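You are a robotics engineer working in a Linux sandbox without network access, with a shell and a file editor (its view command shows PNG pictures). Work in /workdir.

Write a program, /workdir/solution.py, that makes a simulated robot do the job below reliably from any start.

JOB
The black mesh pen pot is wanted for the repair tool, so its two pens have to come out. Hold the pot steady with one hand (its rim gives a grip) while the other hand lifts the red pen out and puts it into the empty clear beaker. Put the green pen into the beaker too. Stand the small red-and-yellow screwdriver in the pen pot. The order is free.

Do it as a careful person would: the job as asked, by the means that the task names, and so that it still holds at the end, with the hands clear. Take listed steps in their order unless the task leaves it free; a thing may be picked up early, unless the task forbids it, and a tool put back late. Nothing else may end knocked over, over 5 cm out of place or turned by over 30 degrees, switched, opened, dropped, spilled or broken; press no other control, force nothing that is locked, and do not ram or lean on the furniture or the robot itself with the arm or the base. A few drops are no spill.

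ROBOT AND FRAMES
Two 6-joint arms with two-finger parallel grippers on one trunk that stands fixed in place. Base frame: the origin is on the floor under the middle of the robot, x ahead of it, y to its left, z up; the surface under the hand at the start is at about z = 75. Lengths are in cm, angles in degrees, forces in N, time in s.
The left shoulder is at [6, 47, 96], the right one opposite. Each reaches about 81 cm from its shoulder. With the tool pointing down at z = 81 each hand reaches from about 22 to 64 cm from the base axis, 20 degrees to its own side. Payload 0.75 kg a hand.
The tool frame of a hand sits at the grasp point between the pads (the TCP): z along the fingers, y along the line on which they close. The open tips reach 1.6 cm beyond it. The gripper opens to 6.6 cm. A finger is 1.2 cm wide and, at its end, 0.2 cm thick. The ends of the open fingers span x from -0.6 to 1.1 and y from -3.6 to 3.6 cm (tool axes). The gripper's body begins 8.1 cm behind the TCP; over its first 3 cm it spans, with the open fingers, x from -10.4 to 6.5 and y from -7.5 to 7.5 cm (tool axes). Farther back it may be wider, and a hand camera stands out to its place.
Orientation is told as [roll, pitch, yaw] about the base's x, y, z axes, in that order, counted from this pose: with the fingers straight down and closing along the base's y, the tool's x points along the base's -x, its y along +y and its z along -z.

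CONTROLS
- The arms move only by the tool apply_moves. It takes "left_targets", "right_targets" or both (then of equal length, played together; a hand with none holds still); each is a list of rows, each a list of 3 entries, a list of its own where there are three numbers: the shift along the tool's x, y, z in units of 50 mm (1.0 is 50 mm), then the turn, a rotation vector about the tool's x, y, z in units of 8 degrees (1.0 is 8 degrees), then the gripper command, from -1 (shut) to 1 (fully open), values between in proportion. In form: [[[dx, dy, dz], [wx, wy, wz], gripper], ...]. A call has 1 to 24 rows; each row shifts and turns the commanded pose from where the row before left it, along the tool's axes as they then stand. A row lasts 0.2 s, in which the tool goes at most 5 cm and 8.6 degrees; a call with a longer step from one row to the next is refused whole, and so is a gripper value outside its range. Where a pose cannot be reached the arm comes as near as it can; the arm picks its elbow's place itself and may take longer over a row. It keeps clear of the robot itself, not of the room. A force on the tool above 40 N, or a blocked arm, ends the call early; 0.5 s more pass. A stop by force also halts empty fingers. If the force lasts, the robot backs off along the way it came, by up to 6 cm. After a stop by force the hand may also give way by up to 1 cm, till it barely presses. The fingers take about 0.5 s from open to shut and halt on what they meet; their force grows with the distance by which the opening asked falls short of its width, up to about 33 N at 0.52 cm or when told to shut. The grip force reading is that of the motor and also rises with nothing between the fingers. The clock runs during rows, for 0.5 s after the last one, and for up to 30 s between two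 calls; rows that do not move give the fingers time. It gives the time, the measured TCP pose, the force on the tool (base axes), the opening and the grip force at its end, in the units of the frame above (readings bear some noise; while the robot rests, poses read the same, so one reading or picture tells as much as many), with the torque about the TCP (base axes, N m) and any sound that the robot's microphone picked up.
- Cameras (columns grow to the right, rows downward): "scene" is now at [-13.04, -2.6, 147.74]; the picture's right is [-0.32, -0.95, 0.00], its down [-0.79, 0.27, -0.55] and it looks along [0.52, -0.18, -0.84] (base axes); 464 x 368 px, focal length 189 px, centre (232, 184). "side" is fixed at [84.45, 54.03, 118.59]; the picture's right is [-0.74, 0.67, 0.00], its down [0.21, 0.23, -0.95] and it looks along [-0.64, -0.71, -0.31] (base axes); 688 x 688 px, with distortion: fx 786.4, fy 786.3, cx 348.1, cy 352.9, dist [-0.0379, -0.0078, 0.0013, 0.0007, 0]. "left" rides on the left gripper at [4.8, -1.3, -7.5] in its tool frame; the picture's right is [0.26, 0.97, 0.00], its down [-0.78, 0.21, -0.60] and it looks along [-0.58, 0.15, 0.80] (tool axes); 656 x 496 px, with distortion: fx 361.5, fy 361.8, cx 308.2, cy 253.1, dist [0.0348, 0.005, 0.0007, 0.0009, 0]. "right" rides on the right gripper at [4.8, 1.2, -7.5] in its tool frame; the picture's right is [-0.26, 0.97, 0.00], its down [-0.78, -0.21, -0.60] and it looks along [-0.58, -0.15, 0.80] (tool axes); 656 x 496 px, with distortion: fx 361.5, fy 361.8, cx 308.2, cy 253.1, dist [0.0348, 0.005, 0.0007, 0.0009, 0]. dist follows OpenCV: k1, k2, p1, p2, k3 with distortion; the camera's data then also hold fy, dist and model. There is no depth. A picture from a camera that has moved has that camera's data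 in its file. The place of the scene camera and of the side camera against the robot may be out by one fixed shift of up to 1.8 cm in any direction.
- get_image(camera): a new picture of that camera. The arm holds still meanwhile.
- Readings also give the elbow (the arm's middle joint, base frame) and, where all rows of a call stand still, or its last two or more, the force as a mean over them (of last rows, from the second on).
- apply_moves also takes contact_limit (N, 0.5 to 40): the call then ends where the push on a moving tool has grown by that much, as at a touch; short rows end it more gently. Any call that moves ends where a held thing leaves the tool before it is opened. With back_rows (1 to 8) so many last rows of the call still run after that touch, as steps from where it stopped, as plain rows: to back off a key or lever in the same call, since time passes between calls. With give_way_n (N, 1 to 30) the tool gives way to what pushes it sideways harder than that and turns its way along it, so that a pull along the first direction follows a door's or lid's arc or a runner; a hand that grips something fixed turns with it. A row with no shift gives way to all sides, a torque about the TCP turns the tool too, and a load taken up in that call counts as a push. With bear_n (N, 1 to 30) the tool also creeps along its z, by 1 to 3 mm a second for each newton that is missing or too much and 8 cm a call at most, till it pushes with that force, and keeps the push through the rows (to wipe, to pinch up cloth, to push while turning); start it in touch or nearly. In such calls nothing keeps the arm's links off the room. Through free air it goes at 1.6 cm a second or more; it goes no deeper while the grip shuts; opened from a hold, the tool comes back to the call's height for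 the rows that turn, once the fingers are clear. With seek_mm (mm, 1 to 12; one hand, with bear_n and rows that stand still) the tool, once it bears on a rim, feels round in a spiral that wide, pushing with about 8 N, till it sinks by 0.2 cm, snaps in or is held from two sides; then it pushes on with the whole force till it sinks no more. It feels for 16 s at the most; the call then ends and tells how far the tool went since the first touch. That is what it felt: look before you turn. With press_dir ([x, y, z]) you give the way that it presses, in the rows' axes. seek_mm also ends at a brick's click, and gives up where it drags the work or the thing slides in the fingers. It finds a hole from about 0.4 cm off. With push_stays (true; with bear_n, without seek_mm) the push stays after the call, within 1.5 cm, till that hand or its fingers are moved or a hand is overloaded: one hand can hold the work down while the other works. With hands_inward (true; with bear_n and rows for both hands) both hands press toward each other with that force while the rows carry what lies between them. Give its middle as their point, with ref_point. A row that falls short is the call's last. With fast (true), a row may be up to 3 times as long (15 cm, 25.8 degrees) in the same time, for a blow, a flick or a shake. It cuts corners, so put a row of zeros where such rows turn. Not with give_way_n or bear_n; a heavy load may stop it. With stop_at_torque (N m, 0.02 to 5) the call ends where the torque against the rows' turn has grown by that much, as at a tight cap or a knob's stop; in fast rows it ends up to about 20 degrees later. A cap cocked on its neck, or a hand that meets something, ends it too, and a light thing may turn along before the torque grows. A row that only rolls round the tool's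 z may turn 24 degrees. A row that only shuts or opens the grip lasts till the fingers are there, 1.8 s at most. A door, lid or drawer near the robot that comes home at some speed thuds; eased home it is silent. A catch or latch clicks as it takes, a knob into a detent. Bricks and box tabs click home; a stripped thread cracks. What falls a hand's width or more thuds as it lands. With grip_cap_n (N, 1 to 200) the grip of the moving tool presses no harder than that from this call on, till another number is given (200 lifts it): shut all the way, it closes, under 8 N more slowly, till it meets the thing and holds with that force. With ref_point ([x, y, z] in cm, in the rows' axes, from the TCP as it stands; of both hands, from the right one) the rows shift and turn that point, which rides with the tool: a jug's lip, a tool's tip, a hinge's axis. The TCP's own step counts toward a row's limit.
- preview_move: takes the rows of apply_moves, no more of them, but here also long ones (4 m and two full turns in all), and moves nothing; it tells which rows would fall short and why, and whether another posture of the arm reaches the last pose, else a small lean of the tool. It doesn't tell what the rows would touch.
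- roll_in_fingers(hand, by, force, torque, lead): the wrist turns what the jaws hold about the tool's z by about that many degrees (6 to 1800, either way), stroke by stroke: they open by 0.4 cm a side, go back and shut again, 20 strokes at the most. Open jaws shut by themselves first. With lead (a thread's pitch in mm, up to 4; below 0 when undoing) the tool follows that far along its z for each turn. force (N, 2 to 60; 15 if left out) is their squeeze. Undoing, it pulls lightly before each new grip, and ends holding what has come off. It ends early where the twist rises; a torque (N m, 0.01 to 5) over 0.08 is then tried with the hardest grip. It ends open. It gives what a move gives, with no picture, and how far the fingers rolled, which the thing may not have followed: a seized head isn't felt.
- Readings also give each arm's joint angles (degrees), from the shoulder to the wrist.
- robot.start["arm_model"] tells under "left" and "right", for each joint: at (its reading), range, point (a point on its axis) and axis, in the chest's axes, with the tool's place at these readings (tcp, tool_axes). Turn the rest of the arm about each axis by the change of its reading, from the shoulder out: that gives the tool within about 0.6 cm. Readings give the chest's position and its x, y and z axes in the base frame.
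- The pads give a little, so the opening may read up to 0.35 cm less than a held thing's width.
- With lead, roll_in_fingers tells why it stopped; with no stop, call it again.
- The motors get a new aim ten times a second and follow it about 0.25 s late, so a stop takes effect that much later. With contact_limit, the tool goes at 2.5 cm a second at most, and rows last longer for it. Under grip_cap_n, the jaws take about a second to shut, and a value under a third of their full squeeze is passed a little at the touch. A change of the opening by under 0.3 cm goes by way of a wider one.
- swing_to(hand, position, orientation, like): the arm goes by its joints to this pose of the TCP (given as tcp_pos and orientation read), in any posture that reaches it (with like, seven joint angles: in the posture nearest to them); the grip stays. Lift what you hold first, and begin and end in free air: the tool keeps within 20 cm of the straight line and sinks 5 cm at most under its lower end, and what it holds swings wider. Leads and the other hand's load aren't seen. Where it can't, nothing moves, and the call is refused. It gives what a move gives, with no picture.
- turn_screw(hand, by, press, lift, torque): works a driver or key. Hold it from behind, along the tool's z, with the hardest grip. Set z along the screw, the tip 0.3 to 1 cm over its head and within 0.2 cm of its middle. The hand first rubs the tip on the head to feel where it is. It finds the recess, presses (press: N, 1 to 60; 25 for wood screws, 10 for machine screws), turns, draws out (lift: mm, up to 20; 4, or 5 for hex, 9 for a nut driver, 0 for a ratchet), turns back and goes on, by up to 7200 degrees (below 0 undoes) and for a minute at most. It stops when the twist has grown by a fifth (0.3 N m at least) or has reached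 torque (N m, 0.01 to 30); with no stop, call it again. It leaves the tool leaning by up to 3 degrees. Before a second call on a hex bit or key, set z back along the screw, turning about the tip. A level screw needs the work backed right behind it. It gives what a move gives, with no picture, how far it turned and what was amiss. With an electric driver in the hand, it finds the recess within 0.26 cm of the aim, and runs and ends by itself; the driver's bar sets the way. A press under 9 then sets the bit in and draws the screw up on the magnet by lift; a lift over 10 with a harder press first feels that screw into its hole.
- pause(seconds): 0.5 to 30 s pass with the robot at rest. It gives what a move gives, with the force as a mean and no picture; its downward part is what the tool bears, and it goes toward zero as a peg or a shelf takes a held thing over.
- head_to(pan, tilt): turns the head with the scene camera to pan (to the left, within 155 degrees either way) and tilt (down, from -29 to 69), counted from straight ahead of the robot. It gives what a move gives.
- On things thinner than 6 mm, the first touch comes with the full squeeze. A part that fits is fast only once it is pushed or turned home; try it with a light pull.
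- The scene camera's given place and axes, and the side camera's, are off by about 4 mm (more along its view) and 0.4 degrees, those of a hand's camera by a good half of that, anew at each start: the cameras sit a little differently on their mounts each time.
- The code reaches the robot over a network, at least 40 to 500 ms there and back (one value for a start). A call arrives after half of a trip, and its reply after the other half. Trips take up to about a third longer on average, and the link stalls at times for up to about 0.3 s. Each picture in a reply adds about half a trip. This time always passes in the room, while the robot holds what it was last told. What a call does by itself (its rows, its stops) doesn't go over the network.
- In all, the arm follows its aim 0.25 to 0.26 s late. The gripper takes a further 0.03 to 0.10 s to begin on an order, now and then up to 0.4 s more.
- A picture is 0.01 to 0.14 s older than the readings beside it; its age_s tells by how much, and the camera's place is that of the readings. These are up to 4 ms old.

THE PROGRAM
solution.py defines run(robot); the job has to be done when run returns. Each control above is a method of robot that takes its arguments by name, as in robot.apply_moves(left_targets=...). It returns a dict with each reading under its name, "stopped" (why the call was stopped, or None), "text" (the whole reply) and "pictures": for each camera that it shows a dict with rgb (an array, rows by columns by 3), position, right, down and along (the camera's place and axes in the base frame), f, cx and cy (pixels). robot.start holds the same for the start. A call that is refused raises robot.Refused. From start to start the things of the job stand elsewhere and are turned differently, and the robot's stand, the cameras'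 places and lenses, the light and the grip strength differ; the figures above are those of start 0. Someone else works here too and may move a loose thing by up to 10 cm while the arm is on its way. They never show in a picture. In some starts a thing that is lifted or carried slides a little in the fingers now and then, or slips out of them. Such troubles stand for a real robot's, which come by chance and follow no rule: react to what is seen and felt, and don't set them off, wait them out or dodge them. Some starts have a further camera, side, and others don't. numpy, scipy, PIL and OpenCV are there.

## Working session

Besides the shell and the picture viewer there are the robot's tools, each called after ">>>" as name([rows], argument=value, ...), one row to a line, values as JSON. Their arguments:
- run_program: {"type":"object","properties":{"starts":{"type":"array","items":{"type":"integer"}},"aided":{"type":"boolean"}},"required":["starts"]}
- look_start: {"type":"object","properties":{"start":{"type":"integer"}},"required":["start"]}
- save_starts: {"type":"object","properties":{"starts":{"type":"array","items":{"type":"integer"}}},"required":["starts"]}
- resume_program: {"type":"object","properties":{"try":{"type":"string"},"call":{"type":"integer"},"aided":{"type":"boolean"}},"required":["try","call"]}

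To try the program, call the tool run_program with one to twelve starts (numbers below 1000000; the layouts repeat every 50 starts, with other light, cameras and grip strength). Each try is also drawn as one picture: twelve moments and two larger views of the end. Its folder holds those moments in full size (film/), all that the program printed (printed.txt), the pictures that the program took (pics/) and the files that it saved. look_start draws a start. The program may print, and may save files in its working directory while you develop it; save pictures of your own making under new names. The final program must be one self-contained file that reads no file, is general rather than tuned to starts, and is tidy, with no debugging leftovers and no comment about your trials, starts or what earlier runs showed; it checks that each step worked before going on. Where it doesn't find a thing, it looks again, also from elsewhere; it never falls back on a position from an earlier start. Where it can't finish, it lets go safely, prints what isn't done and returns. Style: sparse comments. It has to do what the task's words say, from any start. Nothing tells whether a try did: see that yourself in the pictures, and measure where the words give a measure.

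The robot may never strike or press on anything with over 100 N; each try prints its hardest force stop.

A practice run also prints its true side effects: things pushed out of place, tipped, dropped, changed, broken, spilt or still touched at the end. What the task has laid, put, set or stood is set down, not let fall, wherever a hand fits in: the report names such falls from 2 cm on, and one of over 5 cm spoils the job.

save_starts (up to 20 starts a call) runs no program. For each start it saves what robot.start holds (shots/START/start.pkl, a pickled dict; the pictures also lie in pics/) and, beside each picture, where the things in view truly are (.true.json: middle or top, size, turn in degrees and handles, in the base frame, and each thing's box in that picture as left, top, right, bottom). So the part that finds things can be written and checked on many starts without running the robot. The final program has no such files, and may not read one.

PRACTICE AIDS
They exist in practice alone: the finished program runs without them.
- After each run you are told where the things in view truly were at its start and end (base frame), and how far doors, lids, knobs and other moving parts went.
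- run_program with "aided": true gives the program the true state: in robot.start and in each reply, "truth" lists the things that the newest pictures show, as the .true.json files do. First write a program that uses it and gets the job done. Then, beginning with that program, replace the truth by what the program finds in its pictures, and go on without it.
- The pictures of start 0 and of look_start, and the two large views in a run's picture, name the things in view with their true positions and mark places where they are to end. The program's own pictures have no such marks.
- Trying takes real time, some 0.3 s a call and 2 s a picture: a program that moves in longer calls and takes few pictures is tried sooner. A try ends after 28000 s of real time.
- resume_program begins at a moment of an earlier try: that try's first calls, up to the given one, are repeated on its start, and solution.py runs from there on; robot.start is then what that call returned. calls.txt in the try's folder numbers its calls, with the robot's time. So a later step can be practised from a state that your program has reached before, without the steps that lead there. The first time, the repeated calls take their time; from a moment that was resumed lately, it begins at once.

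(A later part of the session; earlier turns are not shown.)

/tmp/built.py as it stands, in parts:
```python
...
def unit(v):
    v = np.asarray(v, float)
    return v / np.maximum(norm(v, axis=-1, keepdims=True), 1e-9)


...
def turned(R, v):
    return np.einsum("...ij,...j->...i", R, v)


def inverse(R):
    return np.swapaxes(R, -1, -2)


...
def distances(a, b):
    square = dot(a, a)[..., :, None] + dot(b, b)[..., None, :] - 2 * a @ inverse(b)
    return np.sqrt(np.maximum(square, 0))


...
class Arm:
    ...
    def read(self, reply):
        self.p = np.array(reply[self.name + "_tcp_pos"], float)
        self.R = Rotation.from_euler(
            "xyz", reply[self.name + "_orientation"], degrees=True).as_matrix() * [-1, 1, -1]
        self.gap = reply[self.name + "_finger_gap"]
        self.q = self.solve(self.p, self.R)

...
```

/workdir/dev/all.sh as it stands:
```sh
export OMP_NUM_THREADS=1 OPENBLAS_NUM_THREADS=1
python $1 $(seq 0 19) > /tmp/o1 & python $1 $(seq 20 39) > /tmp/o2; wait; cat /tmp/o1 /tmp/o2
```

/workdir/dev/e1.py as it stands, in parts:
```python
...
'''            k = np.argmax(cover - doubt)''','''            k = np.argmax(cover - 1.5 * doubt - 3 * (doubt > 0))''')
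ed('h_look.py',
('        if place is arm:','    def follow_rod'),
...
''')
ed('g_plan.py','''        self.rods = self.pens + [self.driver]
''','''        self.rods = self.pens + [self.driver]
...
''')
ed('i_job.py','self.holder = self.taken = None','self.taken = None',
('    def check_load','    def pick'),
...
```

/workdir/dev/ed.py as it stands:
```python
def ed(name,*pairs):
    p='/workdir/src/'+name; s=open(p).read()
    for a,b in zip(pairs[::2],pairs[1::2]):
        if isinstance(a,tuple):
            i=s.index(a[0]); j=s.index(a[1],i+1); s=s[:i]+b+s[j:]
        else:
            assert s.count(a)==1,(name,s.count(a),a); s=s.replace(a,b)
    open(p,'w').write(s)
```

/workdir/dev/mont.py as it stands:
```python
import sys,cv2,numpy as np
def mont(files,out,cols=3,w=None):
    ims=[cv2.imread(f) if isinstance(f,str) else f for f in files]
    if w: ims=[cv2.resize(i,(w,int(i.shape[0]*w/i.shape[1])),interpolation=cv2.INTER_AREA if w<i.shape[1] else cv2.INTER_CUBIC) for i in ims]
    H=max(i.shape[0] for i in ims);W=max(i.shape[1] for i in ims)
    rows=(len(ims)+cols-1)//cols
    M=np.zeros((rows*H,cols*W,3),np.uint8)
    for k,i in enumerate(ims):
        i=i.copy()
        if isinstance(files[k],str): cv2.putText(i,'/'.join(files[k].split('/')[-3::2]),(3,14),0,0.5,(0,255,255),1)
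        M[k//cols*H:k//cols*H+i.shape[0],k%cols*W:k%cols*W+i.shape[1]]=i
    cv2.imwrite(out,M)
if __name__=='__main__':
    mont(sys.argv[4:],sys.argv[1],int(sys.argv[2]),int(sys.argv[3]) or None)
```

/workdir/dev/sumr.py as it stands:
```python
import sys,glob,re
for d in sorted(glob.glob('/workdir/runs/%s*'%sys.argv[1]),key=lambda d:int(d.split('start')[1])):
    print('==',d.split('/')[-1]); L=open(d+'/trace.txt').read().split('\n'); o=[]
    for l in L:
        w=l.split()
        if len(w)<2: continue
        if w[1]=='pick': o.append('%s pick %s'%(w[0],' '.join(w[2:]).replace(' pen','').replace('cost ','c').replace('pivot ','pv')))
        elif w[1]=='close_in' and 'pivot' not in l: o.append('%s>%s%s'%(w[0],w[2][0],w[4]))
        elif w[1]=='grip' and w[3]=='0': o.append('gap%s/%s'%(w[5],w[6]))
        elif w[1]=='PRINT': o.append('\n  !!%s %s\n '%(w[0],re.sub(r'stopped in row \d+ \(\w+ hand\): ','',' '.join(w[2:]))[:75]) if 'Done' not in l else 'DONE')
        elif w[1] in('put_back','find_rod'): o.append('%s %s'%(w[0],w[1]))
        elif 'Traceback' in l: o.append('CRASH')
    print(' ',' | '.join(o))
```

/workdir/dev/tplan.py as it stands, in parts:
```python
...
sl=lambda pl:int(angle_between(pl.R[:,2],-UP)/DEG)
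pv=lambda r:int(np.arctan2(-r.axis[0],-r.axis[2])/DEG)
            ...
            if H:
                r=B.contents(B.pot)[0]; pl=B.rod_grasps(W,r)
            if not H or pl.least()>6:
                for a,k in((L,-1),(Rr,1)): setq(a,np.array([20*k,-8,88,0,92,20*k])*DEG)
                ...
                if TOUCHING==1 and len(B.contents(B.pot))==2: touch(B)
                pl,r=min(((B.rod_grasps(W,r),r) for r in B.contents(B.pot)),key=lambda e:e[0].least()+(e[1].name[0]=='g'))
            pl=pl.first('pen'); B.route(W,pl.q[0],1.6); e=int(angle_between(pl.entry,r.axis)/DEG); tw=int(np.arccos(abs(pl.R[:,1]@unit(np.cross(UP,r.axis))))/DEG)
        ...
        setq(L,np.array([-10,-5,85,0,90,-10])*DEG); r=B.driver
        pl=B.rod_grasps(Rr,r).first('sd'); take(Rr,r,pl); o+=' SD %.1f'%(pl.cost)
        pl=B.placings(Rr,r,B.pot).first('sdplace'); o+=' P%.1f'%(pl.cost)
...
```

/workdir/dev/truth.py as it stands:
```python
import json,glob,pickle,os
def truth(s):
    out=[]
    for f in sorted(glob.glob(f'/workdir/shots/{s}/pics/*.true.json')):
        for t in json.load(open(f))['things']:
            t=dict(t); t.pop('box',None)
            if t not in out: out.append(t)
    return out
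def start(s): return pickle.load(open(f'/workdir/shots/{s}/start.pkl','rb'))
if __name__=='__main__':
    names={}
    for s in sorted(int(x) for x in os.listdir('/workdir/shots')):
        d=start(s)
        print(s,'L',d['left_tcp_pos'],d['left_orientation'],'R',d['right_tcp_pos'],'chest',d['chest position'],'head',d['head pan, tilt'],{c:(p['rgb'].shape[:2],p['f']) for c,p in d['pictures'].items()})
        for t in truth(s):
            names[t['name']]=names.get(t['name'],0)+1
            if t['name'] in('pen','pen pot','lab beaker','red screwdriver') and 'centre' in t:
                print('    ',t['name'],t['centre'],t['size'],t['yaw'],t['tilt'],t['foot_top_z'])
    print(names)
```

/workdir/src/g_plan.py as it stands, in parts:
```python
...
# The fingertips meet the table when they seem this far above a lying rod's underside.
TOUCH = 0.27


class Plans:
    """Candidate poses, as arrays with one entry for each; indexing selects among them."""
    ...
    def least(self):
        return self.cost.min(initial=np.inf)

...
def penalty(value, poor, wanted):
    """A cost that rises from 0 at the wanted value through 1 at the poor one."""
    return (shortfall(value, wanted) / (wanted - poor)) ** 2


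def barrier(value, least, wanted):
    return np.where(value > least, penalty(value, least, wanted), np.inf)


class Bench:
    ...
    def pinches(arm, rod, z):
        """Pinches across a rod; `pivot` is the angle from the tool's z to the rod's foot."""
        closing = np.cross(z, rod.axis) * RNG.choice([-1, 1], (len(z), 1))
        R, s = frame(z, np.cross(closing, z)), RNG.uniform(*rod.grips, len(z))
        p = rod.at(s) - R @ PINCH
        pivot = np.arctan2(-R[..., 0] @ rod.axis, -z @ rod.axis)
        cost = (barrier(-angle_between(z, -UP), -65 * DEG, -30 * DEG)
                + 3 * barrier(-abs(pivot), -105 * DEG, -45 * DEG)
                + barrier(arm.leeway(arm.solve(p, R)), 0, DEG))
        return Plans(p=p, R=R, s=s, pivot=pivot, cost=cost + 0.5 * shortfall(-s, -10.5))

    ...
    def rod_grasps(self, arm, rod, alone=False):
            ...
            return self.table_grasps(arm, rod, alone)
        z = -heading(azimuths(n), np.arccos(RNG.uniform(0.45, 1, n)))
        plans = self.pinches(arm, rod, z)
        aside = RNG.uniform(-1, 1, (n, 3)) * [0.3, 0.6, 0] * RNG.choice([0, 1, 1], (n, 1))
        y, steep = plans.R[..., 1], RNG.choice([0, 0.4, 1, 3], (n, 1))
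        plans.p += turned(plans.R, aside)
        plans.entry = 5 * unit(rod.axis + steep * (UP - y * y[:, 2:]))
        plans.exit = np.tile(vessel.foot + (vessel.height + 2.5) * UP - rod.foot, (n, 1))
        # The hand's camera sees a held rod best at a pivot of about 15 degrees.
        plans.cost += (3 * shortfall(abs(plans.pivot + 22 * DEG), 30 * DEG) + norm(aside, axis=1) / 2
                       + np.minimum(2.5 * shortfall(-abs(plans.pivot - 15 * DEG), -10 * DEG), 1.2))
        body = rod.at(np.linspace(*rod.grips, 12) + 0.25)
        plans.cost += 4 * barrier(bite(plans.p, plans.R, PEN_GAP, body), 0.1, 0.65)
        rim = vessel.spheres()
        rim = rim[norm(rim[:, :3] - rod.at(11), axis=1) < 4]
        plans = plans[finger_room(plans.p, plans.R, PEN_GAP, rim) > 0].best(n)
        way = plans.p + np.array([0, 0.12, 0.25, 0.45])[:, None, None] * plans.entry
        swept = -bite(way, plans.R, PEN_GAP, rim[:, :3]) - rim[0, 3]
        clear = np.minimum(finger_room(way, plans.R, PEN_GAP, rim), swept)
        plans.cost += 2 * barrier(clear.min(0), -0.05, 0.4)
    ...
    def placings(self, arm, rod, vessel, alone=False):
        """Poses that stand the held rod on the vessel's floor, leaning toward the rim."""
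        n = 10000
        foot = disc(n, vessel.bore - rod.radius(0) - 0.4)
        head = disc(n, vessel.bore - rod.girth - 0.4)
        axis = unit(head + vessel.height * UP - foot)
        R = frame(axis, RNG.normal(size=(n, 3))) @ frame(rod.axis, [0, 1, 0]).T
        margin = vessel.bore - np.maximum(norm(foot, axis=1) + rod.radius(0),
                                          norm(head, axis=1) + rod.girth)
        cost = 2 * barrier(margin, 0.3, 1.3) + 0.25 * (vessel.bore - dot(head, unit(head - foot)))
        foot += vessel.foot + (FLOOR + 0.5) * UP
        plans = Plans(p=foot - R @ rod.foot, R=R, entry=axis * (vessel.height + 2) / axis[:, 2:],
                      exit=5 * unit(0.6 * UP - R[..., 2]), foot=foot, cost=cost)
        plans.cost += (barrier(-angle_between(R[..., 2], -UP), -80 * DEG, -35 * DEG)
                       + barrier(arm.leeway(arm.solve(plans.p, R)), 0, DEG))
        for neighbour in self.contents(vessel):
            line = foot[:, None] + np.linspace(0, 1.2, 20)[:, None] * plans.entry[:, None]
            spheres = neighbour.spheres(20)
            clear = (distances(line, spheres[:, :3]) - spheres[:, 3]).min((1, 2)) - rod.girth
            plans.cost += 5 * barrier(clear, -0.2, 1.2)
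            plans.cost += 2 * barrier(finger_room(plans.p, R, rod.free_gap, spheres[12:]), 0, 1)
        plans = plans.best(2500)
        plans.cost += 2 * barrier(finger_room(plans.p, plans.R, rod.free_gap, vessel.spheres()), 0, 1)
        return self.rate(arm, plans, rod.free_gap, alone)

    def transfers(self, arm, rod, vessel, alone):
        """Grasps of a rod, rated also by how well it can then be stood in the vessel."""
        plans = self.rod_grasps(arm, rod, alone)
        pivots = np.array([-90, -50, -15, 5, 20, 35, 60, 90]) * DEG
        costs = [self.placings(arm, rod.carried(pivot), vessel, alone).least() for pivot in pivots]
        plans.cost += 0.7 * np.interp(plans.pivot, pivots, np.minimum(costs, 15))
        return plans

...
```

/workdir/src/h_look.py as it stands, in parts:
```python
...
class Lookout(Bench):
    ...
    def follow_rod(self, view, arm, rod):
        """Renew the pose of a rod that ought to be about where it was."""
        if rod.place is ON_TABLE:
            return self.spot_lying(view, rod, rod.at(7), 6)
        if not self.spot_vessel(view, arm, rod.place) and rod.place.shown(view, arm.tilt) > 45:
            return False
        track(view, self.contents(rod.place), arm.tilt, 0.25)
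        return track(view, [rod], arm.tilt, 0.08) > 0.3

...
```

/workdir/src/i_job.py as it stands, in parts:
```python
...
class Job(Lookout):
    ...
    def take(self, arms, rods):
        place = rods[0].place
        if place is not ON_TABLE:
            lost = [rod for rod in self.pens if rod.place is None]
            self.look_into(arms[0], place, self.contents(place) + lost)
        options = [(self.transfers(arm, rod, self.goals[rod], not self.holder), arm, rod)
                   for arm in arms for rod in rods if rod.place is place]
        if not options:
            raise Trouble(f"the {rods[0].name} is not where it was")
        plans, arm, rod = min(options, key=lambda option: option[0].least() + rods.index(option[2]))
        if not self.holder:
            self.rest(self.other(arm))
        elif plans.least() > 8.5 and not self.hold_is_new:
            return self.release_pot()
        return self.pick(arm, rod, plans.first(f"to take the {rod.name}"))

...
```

>>> run_program(starts=[4], aided=true)

```text
start 4: the program ran to its end; ended at 385 s after 166 calls; force stops 0; side effects: none; picture: runs/020_start4/film.png
truly, at the start (base frame, cm): pen pot middle [26.8, -6.3, 79.9], turned -83.0 degrees; pen middle [26.1, -7.2, 81.4], turned -82.0 degrees; beaker top [30.6, 15.4, 75.4], turned -26.0 degrees; pen middle [27.9, -6.9, 81.4], turned -86.0 degrees; red screwdriver middle [53.1, -12.2, 75.7], turned -151.0 degrees; pen pot top [26.8, -6.3, 75.4], turned -83.0 degrees; lab beaker middle [30.4, 15.5, 79.7], turned -26.0 degrees; pair of tweezers middle [43.2, -19.9, 75.5], turned -134.0 degrees; tweezer leg middle [42.8, -21.1, 75.5], turned to -0.0 degrees (shut 0.0, open 4.0); thumb stick middle [42.6, -2.0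, 78.2], turned to -0.0 degrees (shut 0.0, open 20.0); ribbon cable middle [45.4, -4.3, 77.7], turned to 0.1 degrees (shut 0.0, open 50.0); ribbon loop middle [47.1, -5.3, 78.1], turned to -0.0 degrees (shut 0.0, open 50.0); flex contact pad middle [49.6, -7.7, 78.3], turned to 1.5 degrees (shut 0.0, open 50.0); swivel cap middle [47.9, -15.1, 75.8], turned to -0.0 degrees (shut 0.0, open 360.0); worn battery pack middle [41.8, -4.4, 75.3], turned -34.0 degrees; inner frame middle [49.3, -19.3, 75.7], turned -123.0 degrees
truly, at the end (base frame, cm): pen pot middle [26.8, -6.3, 79.9], turned -84.0 degrees; pen middle [29.7, 13.4, 82.4], turned -134.0 degrees; beaker top [30.6, 15.4, 75.4], turned -26.0 degrees; pen middle [29.7, 16.1, 81.4], turned 172.0 degrees; red screwdriver middle [27.5, -6.5, 79.9], turned 137.0 degrees; pen pot top [26.8, -6.3, 75.4], turned -84.0 degrees; cordless soldering iron middle [42.8, 41.7, 76.2], turned -90.0 degrees; soldering tray middle [46.5, 41.0, 75.7], turned -90.0 degrees; green circuit board middle [49.2, 36.0, 75.6], turned -90.0 degrees; tweezer leg middle [42.8, -21.1, 75.5], turned to -0.0 degrees (shut 0.0, open 4.0); pair of tweezers middle [43.2, -19.9, 75.5], turned -134.0 degrees; lab beaker middle [30.5, 15.5, 79.7], turned -26.0 degrees; inner frame middle [49.3, -19.3, 75.7], turned -123.0 degrees; test key middle [58.7, -47.4, 76.8], slid to -0.0 (shut 0.0, open 0.2); red circuit board middle [41.5, -57.0, 75.3], turned -90.0 degrees; swivel cap middle [25.1, -4.3, 84.8], turned to 0.1 degrees (shut 0.0, open 360.0)
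truly, parts that move: tweezer leg turns from 0 (shut) to 4 (open) degrees: -0 at the start, -0 to -0 on the way, -0 at the end; thumb stick turns from 0 (shut) to 20 (open) degrees: -0 at the start, -0 to -0 on the way, -0 at the end; ribbon cable turns from 0 (shut) to 50 (open) degrees: 0.1 at the start, 0.1 to 0.1 on the way, 0.1 at the end; ribbon loop turns from 0 (shut) to 50 (open) degrees: -0 at the start, -0 to -0 on the way, -0 at the end; flex contact pad turns from 0 (shut) to 50 (open) degrees: 1.5 at the start, 1.5 to 1.6 on the way, 1.6 at the end; swivel cap turns from 0 (shut) to 360 (open) degrees: -0 at the start, -0 to 0.6 on the way, 0.1 at the end; thumb stick turns from 0 (shut) to 20 (open) degrees: -0 at the start, -0 to -0 on the way, -0 at the end; thumb stick turns from 0 (shut) to 20 (open) degrees: -0 at the start, -0 to -0 on the way, -0 at the end
33 Setback: the green pen is not where it was.
83 Setback: the fingers missed the red pen.
166 Done: both pens are in the beaker and the screwdriver stands in the pen pot.
```

```bash
cd /workdir; python dev/sumr.py 020
```

```text
== 020_start4
  9 find_rod | 15>l8.9 | gap0.53/13.9 | 31 pick right green c5.9 s 12.2 pv-18 | 
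  !!33 Setback: the green pen is not where it was.
  | 35 pick right green c6.6 s 12.2 pv-51 | gap0.78/32.8 | 52>r0.6 | 67 pick right red c4.1 s 12.2 pv23 | gap1.22/32.8 | 
  !!83 Setback: the fingers missed the red pen.
  | 87 pick right red c3.9 s 12.2 pv28 | gap0.76/33.1 | 107>r1.0 | 124 find_rod | 130 pick right screwdriver c4.5 s 9.3 pv66 | gap1.08/33.4 | 151>r0.7 | 164 put_back | 164 put_back | DONE
```

```bash
cd /workdir; sed -n '/^24 /,/^98 /p' runs/020_start4/trace.txt | cut -c1-130; cd runs/020_start4/ovl; ls; python /workdir/dev/mont.py /workdir/dev/m1.png 3 560 031.jpg 033.jpg 035.jpg 042.jpg 076.jpg 085.jpg
```

```text
24       glide left [25.03 -3.07 86.4 ] err [-0.08  0.04 -0.  ] F [-1.8, -3.9, 5.6] gap 2.81
25       glide left [25.31 -3.02 85.74] err [-0.    0.1  -0.12] F [-0.7, -1.7, 4.6] gap 2.81
26       glide left [25.6  -2.97 85.07] err [0.06 0.02 0.03] F [-3.5, 18.0, 3.1] gap 2.81
27       grip left 0 gap 0.53 13.9
27 look_into right pen pot 
29     pen pot  q [0.86] [26.66 -5.85 75.36] d [-0.21  0.7   0.2 ] tilt [-0.1 -0.3  1. ]
29     red pen q 0.28 [25.71 -5.25 75.79] [ 0.03 -0.36  0.93]
29     green pen q 0.73 [27.73 -3.11 75.76] [-0.06 -0.52  0.85]
31     pen pot  q [0.8] [27.15 -5.87 75.07] d [ 0.49 -0.02 -0.11] tilt [ 0.8 -1.6  0.7]
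31     red pen q 0.76 [26.14 -3.03 75.57] [ 0.03 -0.53  0.85]
31     green pen q 0.72 [27.95 -3.15 75.48] [-0.06 -0.52  0.85]
31 pick right green pen cost 5.9 s 12.2 pivot -18
31 close_in right cost 5.9 s 12.2 pivot -18  
33     pen pot  q [0.83] [27.11 -6.16 75.37] d [-0.03 -0.29  0.33] tilt [-0.5 -1.   0.4]
33     track 2 red pen q 0.29 tool shift [0.49 0.16 0.16]
33     track 1 green pen q 0.17 tool shift [0.03 0.01 0.02]
33 PRINT Setback: the green pen is not where it was.
33 look_into right pen pot 
35     pen pot  q [0.88] [26.93 -5.91 75.47] d [-0.19  0.25  0.29] tilt [-0.2 -0.8  0.3]
35     red pen q 0.76 [26.03 -3.1  75.88] [ 0.02 -0.53  0.85]
35     green pen q 0.77 [27.97 -3.13 75.89] [-0.06 -0.53  0.85]
35 pick right green pen cost 6.6 s 12.2 pivot -51
35 close_in right cost 6.6 s 12.2 pivot -51  
37     pen pot  q [0.6] [27.12 -6.11 75.33] d [ 0.19 -0.2   0.09] tilt [ 1.2 -0.9  0.5]
37     track 2 red pen q 0.54 tool shift [0.04 0.23 0.21]
37     track 1 green pen q 0.53 tool shift [-0.03 -0.02 -0.05]
38       glide right [ 28.64 -12.11  91.01] err [-0.    0.02 -0.02] F [-15.8, -12.2, 0.2] gap 1.61
39       glide right [ 28.49 -11.11  89.28] err [ 0.09 -0.01 -0.07] F [-12.8, -12.0, 2.1] gap 1.61
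40     pen pot  q [0.55] [27.1  -6.06 75.3 ] d [-0.02  0.05  0.13] tilt [ 1.6 -0.9  0.2]
40     track 2 red pen q 0.66 tool shift [-0.1  -0.11 -0.05]
40     track 1 green pen q 0.62 tool shift [-0.   -0.01 -0.02]
41       glide right [ 28.54 -10.76  88.56] err [-0.08 -0.03  0.16] F [-13.2, -12.9, 2.0] gap 1.61
42       glide right [ 28.49 -10.39  87.91] err [ 0.02  0.02 -0.08] F [-13.4, -14.3, 3.1] gap 1.61
43       glide right [ 28.45 -10.03  87.26] err [ 0.04 -0.01  0.02] F [-11.5, -11.5, 3.6] gap 1.61
44       glide right [28.4  -9.66 86.6 ] err [-0.04  0.07  0.03] F [-12.3, -11.1, 3.4] gap 1.61
45       grip right 0 gap 0.78 32.8
46       glide right [ 28.05 -10.42  90.19] err [-0.08  0.02 -0.11] F [15.3, 14.7, -5.3] gap 0.78
47       glide right [ 27.32 -12.37  98.5 ] err [-0.08 -0.04 -0.03] F [-1.6, 0.5, -8.5] gap 0.78
48     held green pen cover 19 s 12.0 pv -52
48     held red pen cover -2 s 12.1 pv -51
48 stand right
49     held green pen cover 20 s 12.1 pv -51
52     beaker  q [0.81] [31.38 15.75 75.05] d [-0.3  -0.7   0.15] tilt [-0.3 -2.7 -1.1]
52     held green pen cover 4 s 12.1 pv -51
52 close_in right cost 0.6  
54     held green pen cover 4 s 12.1 pv -51
54     beaker  q [0.38] [30.89 15.5  74.99] d [-0.49 -0.25 -0.04] tilt [ 0.6 -3.6 -0.5]
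55       glide right [26.21 15.82 99.66] err [-0.12  0.03  0.1 ] F [-9.6, -17.6, -3.0] gap 0.76
56       glide right [28.71 15.26 91.04] err [ 0.08 -0.11  0.28] F [3.3, 5.6, 6.2] gap 0.76
57       glide right [28.71 15.26 91.04] err [ 0.04 -0.08 -0.21] F [-9.6, -17.0, 2.2] gap 0.76
58       glide right [28.95 15.15 90.16] err [0.02 0.12 0.14] F [3.8, 5.3, 5.6] gap 0.76
59       glide right [29.15 15.12 89.5 ] err [-0.02 -0.06 -0.01] F [3.0, 7.9, 5.9] gap 0.76
60       glide right [29.35 15.1  88.83] err [-0.08 -0.04  0.05] F [-1.6, -3.3, 5.7] gap 0.76
61       glide right [29.55 15.07 88.17] err [-0.25  0.2   0.66] F [-8.6, -12.5, 8.7] gap 0.76
62       grip right 1.9 gap 1.86 0.1
63       glide right [29.76 12.68 92.29] err [-0.1   0.12 -0.06] F [11.6, 22.2, -5.0] gap 1.86
63 look_into right beaker 
65     beaker  q [0.84] [31.27 15.56 75.03] d [-0.11 -0.19  0.01] tilt [-1.4 -3.1 -1.1]
65     green pen q 0.84 [33.04 16.31 75.35] [-0.41  0.02  0.91]
65 look_into right pen pot 
67     pen pot  q [0.93] [26.91 -5.73 75.41] d [-0.19  0.34  0.26] tilt [ 0.4 -0.9 -0. ]
67     red pen q 0.7 [26.01 -2.96 75.82] [ 0.01 -0.52  0.85]
67 pick right red pen cost 4.1 s 12.2 pivot 23
67 close_in right cost 4.1 s 12.2 pivot 23  
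70     pen pot  q [0.58] [27.01 -6.35 74.89] d [ 0.11 -0.63 -0.32] tilt [ 1.2  1.2 -0. ]
70     track 1 red pen q 0.64 tool shift [-0.02  0.02  0.02]
70     track 1 red pen q 0.63 tool shift [0. 0. 0.]
71       glide right [ 26.37 -13.2   90.97] err [-0.05 -0.04  0.07] F [10.3, 8.9, -3.2] gap 1.66
72     pen pot  q [0.71] [26.88 -6.13 74.57] d [-0.13  0.22 -0.38] tilt [ 0.4  2.5 -1.1]
72     track 1 red pen q 0.46 tool shift [0.1  0.05 0.03]
72     track 1 red pen q 0.45 tool shift [0.01 0.   0.  ]
73       glide right [ 26.31 -13.03  90.54] err [ 0.14 -0.06  0.06] F [2.5, 1.6, 6.7] gap 1.66
74     pen pot  q [0.62] [26.87 -6.14 74.54] d [-0.02 -0.01 -0.24] tilt [ 0.2  3.  -1.5]
74     track 1 red pen q 0.53 tool shift [ 0.09  0.   -0.  ]
74     track 1 red pen q 0.53 tool shift [0.01 0.   0.  ]
75       glide right [ 26.38 -13.05  90.46] err [-0.18 -0.13 -0.2 ] F [-10.2, -8.6, -0.2] gap 1.66
76       glide right [ 26.36 -12.01  88.75] err [-0.03  0.03  0.03] F [-8.9, -10.1, 2.3] gap 1.66
77     pen pot  q [0.61] [27.1  -6.09 74.49] d [ 0.23  0.05 -0.28] tilt [-0.9 -0.  -1.1]
77     track 1 red pen q 0.68 tool shift [-0.13  0.06  0.07]
77     track 1 red pen q 0.68 tool shift [-0.01  0.    0.01]
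78       glide right [ 26.35 -11.58  88.12] err [0.16 0.05 0.  ] F [-9.9, -9.8, 3.1] gap 1.66
79       glide right [ 26.37 -11.18  87.45] err [0.08 0.06 0.09] F [-4.8, -6.2, 4.2] gap 1.66
80       glide right [ 26.38 -10.79  86.79] err [-0.04 -0.01  0.14] F [-7.7, -7.4, 5.8] gap 1.68
81       glide right [ 26.4  -10.39  86.12] err [-0.    0.07  0.02] F [-7.9, -7.6, 5.7] gap 1.68
82       grip right 0 gap 1.22 32.8
83       grip right 2.12 gap 2.14 0.0
83 PRINT Setback: the fingers missed the red pen.
84       glide right [ 26.38 -13.05  90.46] err [-0.18 -0.04 -0.15] F [10.7, 11.5, -5.6] gap 2.14
84 look_into right pen pot 
87     pen pot  q [0.9] [27.15 -5.84 75.4 ] d [0.05 0.25 0.65] tilt [-0.1 -1.3 -0.1]
87     red pen q 0.78 [26.11 -3.1  75.8 ] [ 0.01 -0.51  0.86]
87 pick right red pen cost 3.9 s 12.2 pivot 28
87 close_in right cost 3.9 s 12.2 pivot 28  
90     pen pot  q [0.47] [27.24 -6.29 74.84] d [ 0.09 -0.45 -0.36] tilt [ 0.8 -0.3 -0.2]
90     track 1 red pen q 0.31 tool shift [ 0.03 -0.02 -0.01]
90     track 1 red pen q 0.31 tool shift [-0.  0.  0.]
91       glide right [ 26.52 -12.7   91.49] err [-0.17  0.13  0.08] F [1.1, 2.9, 5.1] gap 1.56
92       glide right [ 26.51 -11.68  89.78] err [-0.   -0.31 -0.09] F [-8.9, -8.4, 3.4] gap 1.56
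93       glide right [ 26.51 -11.68  89.78] err [-0.08  0.02 -0.12] F [-10.0, -8.8, 3.6] gap 1.56
94     pen pot  q [0.56] [27.09 -6.07 74.6 ] d [-0.06 -0.22 -0.6 ] tilt [ 0.   0.1 -1.5]
94     track 1 red pen q 0.49 tool shift [-0.35  0.21  0.2 ]
94     track 1 red pen q 0.51 tool shift [-0.01  0.    0.01]
95       glide right [ 25.95 -11.85  89.01] err [0.16 0.12 0.1 ] F [4.2, 0.6, 6.1] gap 1.56
96       glide right [ 25.95 -11.85  89.01] err [-0.01 -0.01 -0.05] F [10.0, 8.5, -6.1] gap 1.56
97       glide right [ 25.94 -11.47  88.33] err [-0.07 -0.11  0.01] F [-9.1, -9.4, 3.3] gap 1.56
98       glide right [ 25.94 -11.08  87.7 ] err [-0.11 -0.05  0.03] F [-9.5, -9.1, 5.0] gap 1.56
003.jpg
005.jpg
007.jpg
009.jpg
011.jpg
015.jpg
017.jpg
019.jpg
029.jpg
031.jpg
033.jpg
035.jpg
037.jpg
040.jpg
048.jpg
049.jpg
052.jpg
054.jpg
065.jpg
067.jpg
070.jpg
072.jpg
074.jpg
077.jpg
087.jpg
090.jpg
094.jpg
104.jpg
107.jpg
109.jpg
120.jpg
122.jpg
128.jpg
130.jpg
134.jpg
136.jpg
138.jpg
140.jpg
149.jpg
151.jpg
153.jpg
164.jpg[ WARN:0@0.011] global loadsave.cpp:275 findDecoder imread_('042.jpg'): can't open/read file: check file path/integrity
[ WARN:0@0.011] global loadsave.cpp:275 findDecoder imread_('076.jpg'): can't open/read file: check file path/integrity
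[ WARN:0@0.011] global loadsave.cpp:275 findDecoder imread_('085.jpg'): can't open/read file: check file path/integrity
Traceback (most recent call last):
  File "/workdir/dev/mont.py", line 14, in <module>
    mont(sys.argv[4:],sys.argv[1],int(sys.argv[2]),int(sys.argv[3]) or None)
    ~~~~^^^^^^^^^^^^^^^^^^^^^^^^^^^^^^^^^^^^^^^^^^^^^^^^^^^^^^^^^^^^^^^^^^^^
  File "/workdir/dev/mont.py", line 4, in mont
    if w: ims=[cv2.resize(i,(w,int(i.shape[0]*w/i.shape[1])),interpolation=cv2.INTER_AREA if w<i.shape[1] else cv2.INTER_CUBIC) for i in ims]
                                   ^^^^^^^
AttributeError: 'NoneType' object has no attribute 'shape'
```

```bash
cd /workdir/runs/020_start4/ovl; python /workdir/dev/mont.py /workdir/dev/m1.png 3 600 029.jpg 033.jpg 054.jpg 072.jpg 077.jpg 090.jpg
```

```text
(no output)
```

View /workdir/dev/m1.png

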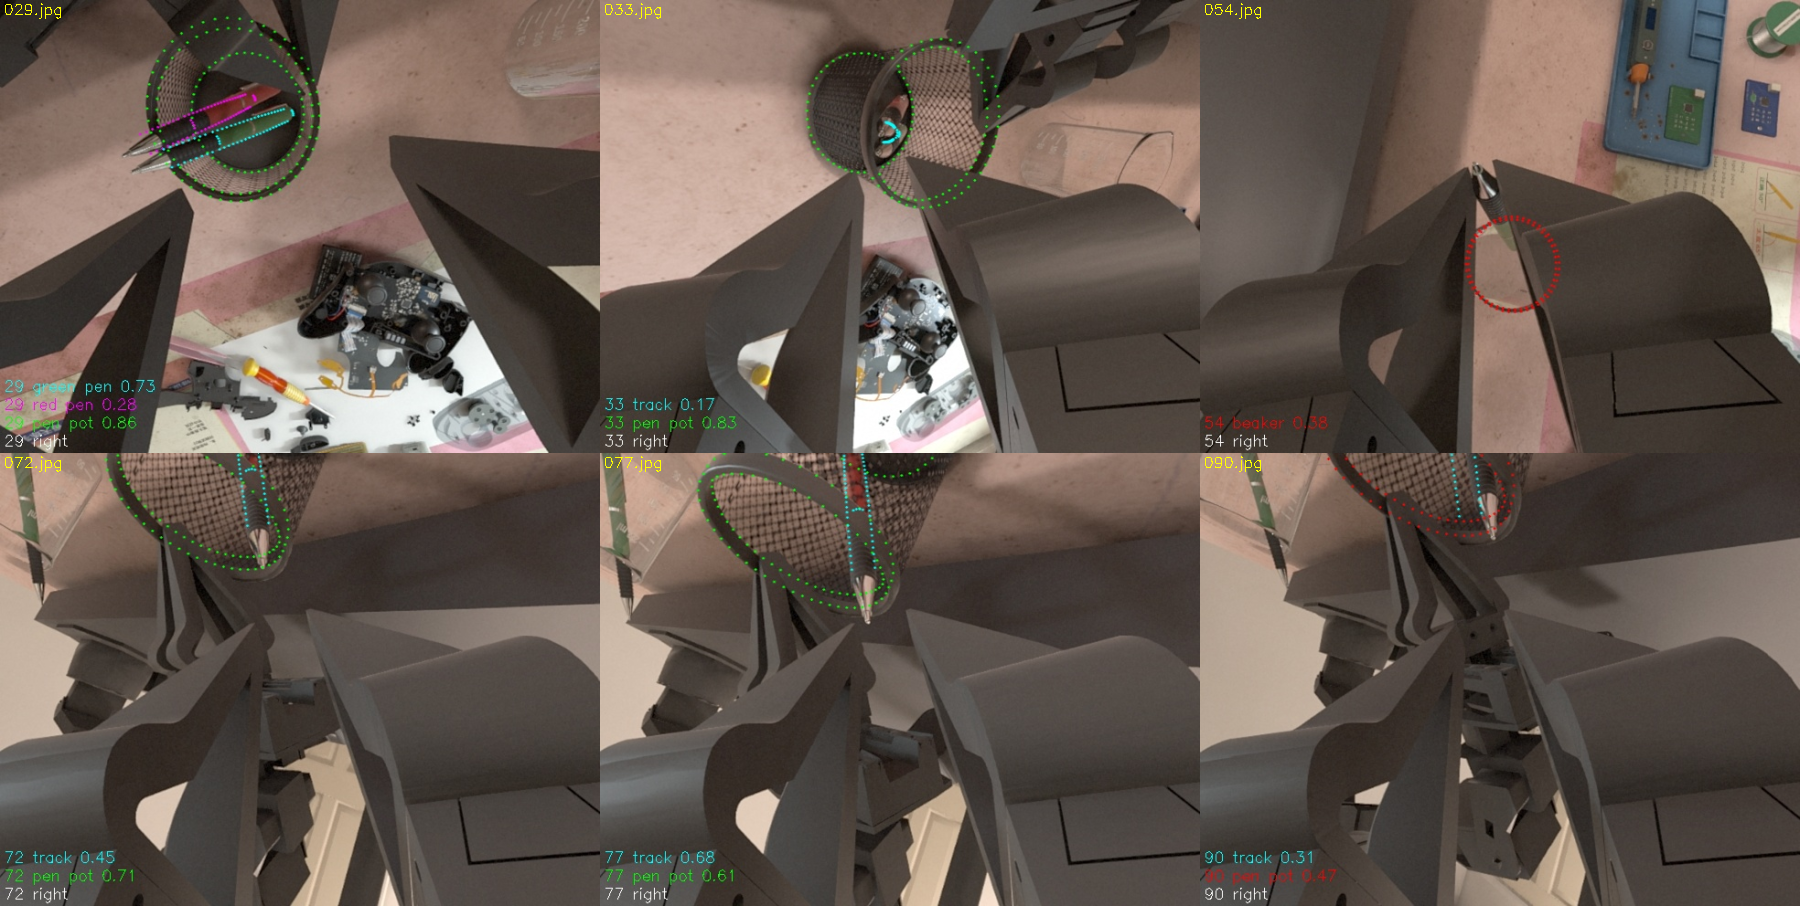

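```bash
cd /workdir/dev; cat > /tmp/e.py <<'E'
import sys; sys.path.insert(0,'/workdir/dev')
from ed import ed
ed('g_plan.py',
('''        # The hand's camera sees a held rod best''','        body = rod.at('),
'''        plans.cost += norm(aside, axis=1) / 2 + np.interp(plans.pivot / DEG, *BLINDNESS)
        sight = turned(inverse(plans.R), vessel.foot + 2 * UP - plans.p - plans.entry) - arm.eye
        _, down, along = arm.sight @ sight.T
        plans.cost += np.minimum(penalty(np.arctan2(down, along), -34 * DEG, -26 * DEG), 2)
''',
'''TOUCH = 0.27
''','''TOUCH = 0.27
# By the pivot in degrees: a cost for how badly the hand's camera sees a held rod and its goal.
BLINDNESS = (-50, -22, 0, 8, 25, 55), (2.8, 4.5, 0.7, 0, 0, 1)
''',
'''        cost = 2 * barrier(margin, 0.3, 1.3) + 0.25 * (vessel.bore - dot(head, unit(head - foot)))
        foot += vessel.foot + (FLOOR + 0.5) * UP
        plans = Plans(p=foot - R @ rod.foot, R=R, entry=axis * (vessel.height + 2) / axis[:, 2:],
                      exit=5 * unit(0.6 * UP - R[..., 2]), foot=foot, cost=cost)
''','''        gate = head * RNG.uniform(size=(n, 1))
        entry = (gate + vessel.height * UP - foot) * (1 + 2 / vessel.height)
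        cost = (2 * barrier(margin, 0.3, 1.3) + 0.25 * (vessel.bore - dot(head, unit(head - foot)))
                + 1.5 * penalty(vessel.bore - norm(gate, axis=1), 1, 2.8))
        foot += vessel.foot + (FLOOR + 0.5) * UP
        plans = Plans(p=foot - R @ rod.foot, R=R, entry=entry,
                      exit=5 * unit(0.6 * UP - R[..., 2]), cost=cost)
''',
'''            line = foot[:, None] + np.linspace(0, 1.2, 20)[:, None] * plans.entry[:, None]
            spheres = neighbour.spheres(20)
            clear = (distances(line, spheres[:, :3]) - spheres[:, 3]).min((1, 2)) - rod.girth
''','''            lines = foot + np.linspace(0, 14, 20)[:, None, None, None] * [axis, unit(entry)]
            spheres = neighbour.spheres(20)
            clear = (distances(lines, spheres[:, :3]) - spheres[:, 3]).min((0, 1, 3)) - rod.girth
''')
ed('h_look.py','arm.tilt, 0.08) > 0.3','arm.tilt, 0.08) > 0.35')
E
python /tmp/e.py
python - <<'E'
s=open('/workdir/dev/tplan.py').read()
s=s.replace("pl=B.rod_grasps(W,r)\n","pl=B.transfers(W,r,B.beaker,False)\n").replace("pl.least()>6:","pl.least()>8.5:").replace("((B.rod_grasps(W,r),r)","((B.transfers(W,r,B.beaker,False),r)").replace("B.rod_grasps(Rr,r).first","B.transfers(Rr,r,B.pot,True).first").replace("' SD %.1f'%(pl.cost)","' SD %.1f pv%d sl%d'%(pl.cost,pv(r),sl(pl))")
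open('/workdir/dev/tplan.py','w').write(s)
E
T=1 sh all.sh tplan.py 2>&1 | cut -c1-160 | sort -n
```

```text
 0 [23. -2.] az 169 Hr 4.6 | r 7.1 sl14 pv20 s12.1 e24 tw16 rm1.6 P0.6 | g 3.4 sl20 pv13 s12.2 e25 tw1 rm2.2 P2.7 | SD 2.7 pv63 sl25 P0.9 t10
 1 [29.  2.] az  71 Hr 4.3 | r 7.1 sl22 pv13 s12.1 e23 tw26 rm2.2 P0.6 | g 3.5 sl23 pv14 s12.2 e7 tw35 rm3.8 P2.6 | SD 2.8 pv63 sl25 P0.9 t9
 2 [27. -8.] az 139 Hr 4.7 | r 7.2 sl29 pv4 s12.1 e15 tw23 rm3.9 P0.6 | g 3.5 sl16 pv17 s12.2 e16 tw5 rm1.6 P2.6 | SD 4.9 pv-63 sl25 P0.9 t9
 3 [ 25. -11.] az 117 Hr 4.9 | r 7.8 sl30 pv21 s12.1 e4 tw64 rm2.5 P0.6 | g 4.2 sl30 pv9 s12.2 e0 tw62 rm3.4 P2.5 | SD 2.7 pv64 sl24 P0.9 t9
 4 [27. -6.] az -82 Hl 9.0 | r 9.1 sl46 pv12 s11.9 e16 tw7 rm1.5 P1.7 | g 6.0 sl19 pv24 s12.2 e20 tw37 rm1.9 P3.6 | SD 3.5 pv63 sl25 P0.9 t8
 5 [ 30. -10.] az  17 Hl 7.1 | r 7.8 sl23 pv24 s12.1 e18 tw46 rm2.1 P1.0 | g 7.5 sl20 pv17 s12.2 e22 tw29 rm1.5 P5.3 | SD 4.5 pv-62 sl26 P0.9 t6
 6 [ 28. -16.] az  72 Hr 5.9 | r 6.6 sl26 pv7 s12.2 e25 tw5 rm2.4 P0.6 | g 4.2 sl31 pv7 s12.2 e0 tw68 rm3.7 P2.6 | SD 3.1 pv63 sl25 P0.9 t9
 7 [ 28. -14.] az -69 Hl 8.3 | r 8.5 sl36 pv21 s12.2 e2 tw81 rm2.5 P1.6 | g 5.1 sl19 pv19 s12.2 e8 tw28 rm3.0 P4.7 | SD 2.8 pv63 sl25 P0.9 t8
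 8 [24. -5.] az -61 Hl 5.3 | r 7.8 sl20 pv13 s12.0 e25 tw7 rm1.6 P1.1 | g 4.6 sl17 pv18 s12.2 e24 tw17 rm1.7 P3.8 | SD 2.8 pv63 sl25 P0.9 t8
 9 [30. -1.] az 154 Hr 4.7 | r 7.9 sl26 pv7 s11.6 e25 tw9 rm1.8 P0.6 | g 3.6 sl23 pv10 s12.2 e16 tw6 rm1.8 P2.7 | SD 2.8 pv63 sl25 P0.9 t10
10 [26. -4.] az  64 Hr 4.3 | g 7.0 sl24 pv9 s11.9 e25 tw6 rm2.4 P0.6 | r 3.3 sl26 pv8 s12.2 e21 tw33 rm2.8 P2.8 | SD 4.5 pv-62 sl26 P0.9 t10
11 [25.  3.] az 118 Hr 5.1 | r 7.7 sl23 pv19 s12.2 e12 tw44 rm2.4 P0.6 | g 5.1 sl23 pv14 s12.2 e13 tw35 rm2.5 P2.4 | SD 2.1 pv63 sl25 P0.9 t10
12 [27. -9.] az 135 Hr 5.2 | r 6.7 sl25 pv8 s11.8 e16 tw9 rm2.6 P0.6 | g 3.7 sl16 pv17 s12.2 e16 tw1 rm1.6 P2.6 | SD 2.7 pv63 sl25 P0.8 t10
13 [30.  6.] az -90 Hl 9.5 | r 8.5 sl32 pv27 s12.2 e11 tw64 rm3.2 P1.7 | g 8.3 sl16 pv24 s12.2 e8 tw28 rm2.3 P6.1 | SD 2.7 pv63 sl25 P0.9 t8
14 [ 27. -17.] az -29 Hl 5.3 | r 8.4 sl40 pv26 s12.1 e1 tw85 rm1.6 P0.8 | g 4.2 sl17 pv17 s12.2 e0 tw16 rm1.8 P3.4 | SD 5.0 pv-63 sl25 P1.0 t10
15 [25.  2.] az-105 Hl 5.2 | r 7.6 sl31 pv20 s12.1 e0 tw67 rm2.7 P1.0 | g 6.1 sl28 pv16 s12.2 e0 tw56 rm3.0 P4.6 | SD 4.5 pv-62 sl26 P0.9 t9
16 [ 26. -11.] az 157 Hr 4.8 | r 8.0 sl25 pv9 s12.0 e22 tw27 rm3.6 P0.7 | g 4.2 sl19 pv15 s12.2 e8 tw20 rm1.6 P2.9 | SD 2.7 pv63 sl25 P0.9 t11
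17 [ 27. -15.] az-160 Hr 10.4 | r 9.9 sl48 pv49 s12.2 e7 tw73 rm3.0 P0.6 | g 7.5 sl53 pv41 s12.2 e0 tw86 rm2.3 P3.0 | SD 5.8 pv-65 sl23 P1.0 t10
18 [27. -9.] az-169 Hr 7.2 | r 8.2 sl32 pv23 s12.2 e0 tw70 rm3.4 P0.7 | g 5.5 sl21 pv17 s12.2 e14 tw33 rm2.5 P2.9 | SD 2.0 pv64 sl24 P0.9 t11
19 [32. -5.] az  78 Hr 4.6 | r 6.6 sl15 pv19 s12.1 e24 tw14 rm1.4 P0.5 | g 3.5 sl22 pv12 s12.2 e24 tw19 rm3.2 P2.6 | SD 2.0 pv63 sl25 P0.8 t11
20 [ 28. -18.] az -67 Hl 7.2 | r 7.8 sl31 pv17 s12.2 e6 tw68 rm2.0 P1.2 | g 4.8 sl16 pv22 s12.1 e23 tw26 rm2.6 P4.1 | SD 2.7 pv64 sl24 P0.9 t9
21 [32.  3.] az -59 Hl 7.9 | r 7.7 sl30 pv25 s12.2 e7 tw63 rm3.1 P1.2 | g 6.7 sl11 pv25 s12.2 e24 tw14 rm1.4 P6.3 | SD 2.7 pv63 sl25 P0.9 t6
22 [35. -3.] az -64 Hr 13.8 | g 13.1 sl57 pv-82 s12.2 e20 tw38 rm1.8 P1.4 |Hr 21.2 | r 12.2 sl46 pv72 s9.5 e21 tw34 rm0.1 P4.3 | SD 4.9 pv-62 sl26 P0.9 t12
23 [ 27. -14.] az -12 Hr 11.1 | g 13.0 sl47 pv-62 s12.2 e15 tw53 rm1.2 P1.0 |Hr 19.9 | r 9.7 sl51 pv-52 s12.2 e4 tw74 rm1.6 P3.2 | SD 4.7 pv-61 sl27 P0.9 t13
24 [25. -8.] az -52 Hl 5.3 | g 6.0 sl21 pv23 s12.0 e19 tw41 rm2.0 P0.8 | r 4.4 sl17 pv17 s12.2 e9 tw16 rm1.6 P3.6 | SD 4.5 pv-61 sl27 P0.8 t9
25 [ 24. -14.] az  46 Hl 6.8 | r 8.2 sl19 pv22 s12.1 e13 tw35 rm1.2 P0.7 | g 4.9 sl20 pv20 s12.2 e13 tw35 rm2.1 P3.7 | SD 2.7 pv63 sl25 P0.8 t7
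26 [ 32. -14.] az  97 Hr 4.3 | g 6.5 sl33 pv25 s12.2 e5 tw69 rm3.1 P0.6 | r 4.3 sl28 pv14 s12.2 e9 tw57 rm2.2 P2.5 | SD 3.7 pv63 sl25 P0.8 t9
27 [ 31. -14.] az 102 Hr 4.4 | r 7.9 sl33 pv23 s12.2 e2 tw72 rm2.6 P0.6 | g 3.8 sl25 pv8 s12.2 e16 tw14 rm2.6 P2.8 | SD 5.8 pv-65 sl23 P1.0 t8
28 [ 36. -16.] az-112 Hr 12.9 | r 12.9 sl58 pv-77 s12.2 e16 tw50 rm2.1 P1.5 |Hr 17.7 | g 11.8 sl57 pv-70 s12.1 e8 tw59 rm1.6 P4.1 | SD 4.4 pv-62 sl26 P0.9 t12
29 [26. -6.] az  -6 Hl 5.4 | r 8.3 sl39 pv20 s12.2 e0 tw87 rm2.4 P0.5 | g 4.1 sl26 pv7 s12.1 e0 tw4 rm1.9 P2.7 | SD 5.0 pv-63 sl25 P1.0 t10
30 [26. -4.] az-123 Hl 6.8 | r 8.4 sl35 pv22 s12.2 e1 tw78 rm3.7 P0.9 | g 4.4 sl16 pv19 s12.1 e24 tw19 rm2.5 P4.7 | SD 5.9 pv-65 sl23 P1.1 t10
31 [ 27. -13.] az 160 Hr 5.4 | r 7.2 sl32 pv20 s12.2 e8 tw71 rm3.2 P0.7 | g 4.2 sl24 pv9 s12.1 e25 tw0 rm2.9 P3.0 | SD 2.2 pv63 sl25 P0.8 t9
32 [32.  5.] az -11 Hr 8.5 | g 8.3 sl22 pv26 s12.0 e12 tw42 rm1.9 P0.8 | r 5.0 sl12 pv24 s12.2 e24 tw16 rm2.1 P3.0 | SD 2.0 pv63 sl25 P0.9 t11
33 [32. -7.] az-111 Hl 9.2 | r 9.5 sl33 pv21 s12.2 e0 tw71 rm2.9 P3.1 |Hl 18.7 | g 8.9 sl45 pv-47 s12.2 e6 tw69 rm1.5 P4.0 | SD 4.1 pv-60 sl28 P0.9 t13
34 [28. -3.] az   6 Hr 9.3 | g 9.1 sl11 pv31 s12.2 e24 tw21 rm2.0 P0.7 | r 6.0 sl13 pv31 s12.1 e23 tw24 rm2.3 P2.9 | SD 2.6 pv63 sl25 P0.9 t12
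35 [ 28. -10.] az-132 Hr 10.4 | r 10.4 sl43 pv50 s12.2 e12 tw61 rm2.7 P0.7 |Hl 17.4 | g 6.6 sl15 pv18 s12.1 e16 tw4 rm0.8 P4.9 | SD 2.8 pv63 sl25 P0.9 t15
36 [ 24. -16.] az-163 Hl 10.1 | r 8.0 sl15 pv20 s12.0 e24 tw17 rm2.6 P1.6 | g 6.6 sl10 pv23 s12.1 e25 tw2 rm2.2 P6.6 | SD 3.6 pv63 sl25 P0.9 t10
37 [29. -3.] az-101 Hl 8.6 | r 7.6 sl33 pv24 s12.1 e3 tw70 rm3.9 P2.2 |Hr 19.8 | g 8.7 sl48 pv-59 s12.2 e4 tw59 rm1.7 P3.3 | SD 2.9 pv63 sl25 P0.9 t14
38 [25.  6.] az -91 Hr 11.7 | r 10.4 sl50 pv55 s12.1 e9 tw69 rm2.2 P0.8 |Hr 16.3 | g 10.8 sl53 pv57 s12.2 e5 tw71 rm0.6 P3.0 | SD 3.0 pv63 sl25 P0.9 t14
39 [ 31. -18.] az -10 Hl 9.3 | r 7.6 sl36 pv26 s12.2 e5 tw77 rm3.4 P1.2 | g 6.5 sl12 pv21 s12.1 e16 tw6 rm2.2 P6.9 | SD 5.3 pv-63 sl25 P0.9 t7
```

```bash
cd /workdir/dev; cat > /tmp/e.py <<'E'
import sys; sys.path.insert(0,'/workdir/dev')
from ed import ed
ed('g_plan.py',
' + np.interp(plans.pivot / DEG, *BLINDNESS)','',
'''                + 3 * barrier(-abs(pivot), -105 * DEG, -45 * DEG)
''','''                + 3 * barrier(-abs(pivot), -105 * DEG, -45 * DEG) + np.interp(pivot / DEG, *BLINDNESS)
''',
'[-90, -50, -15, 5, 20, 35, 60, 90]','[-90, -68, -45, -15, 5, 20, 40, 68, 90]')
ed('i_job.py','plans.least() > 8.5','plans.least() > 10')
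E
python /tmp/e.py
```

```text
(no output)
```

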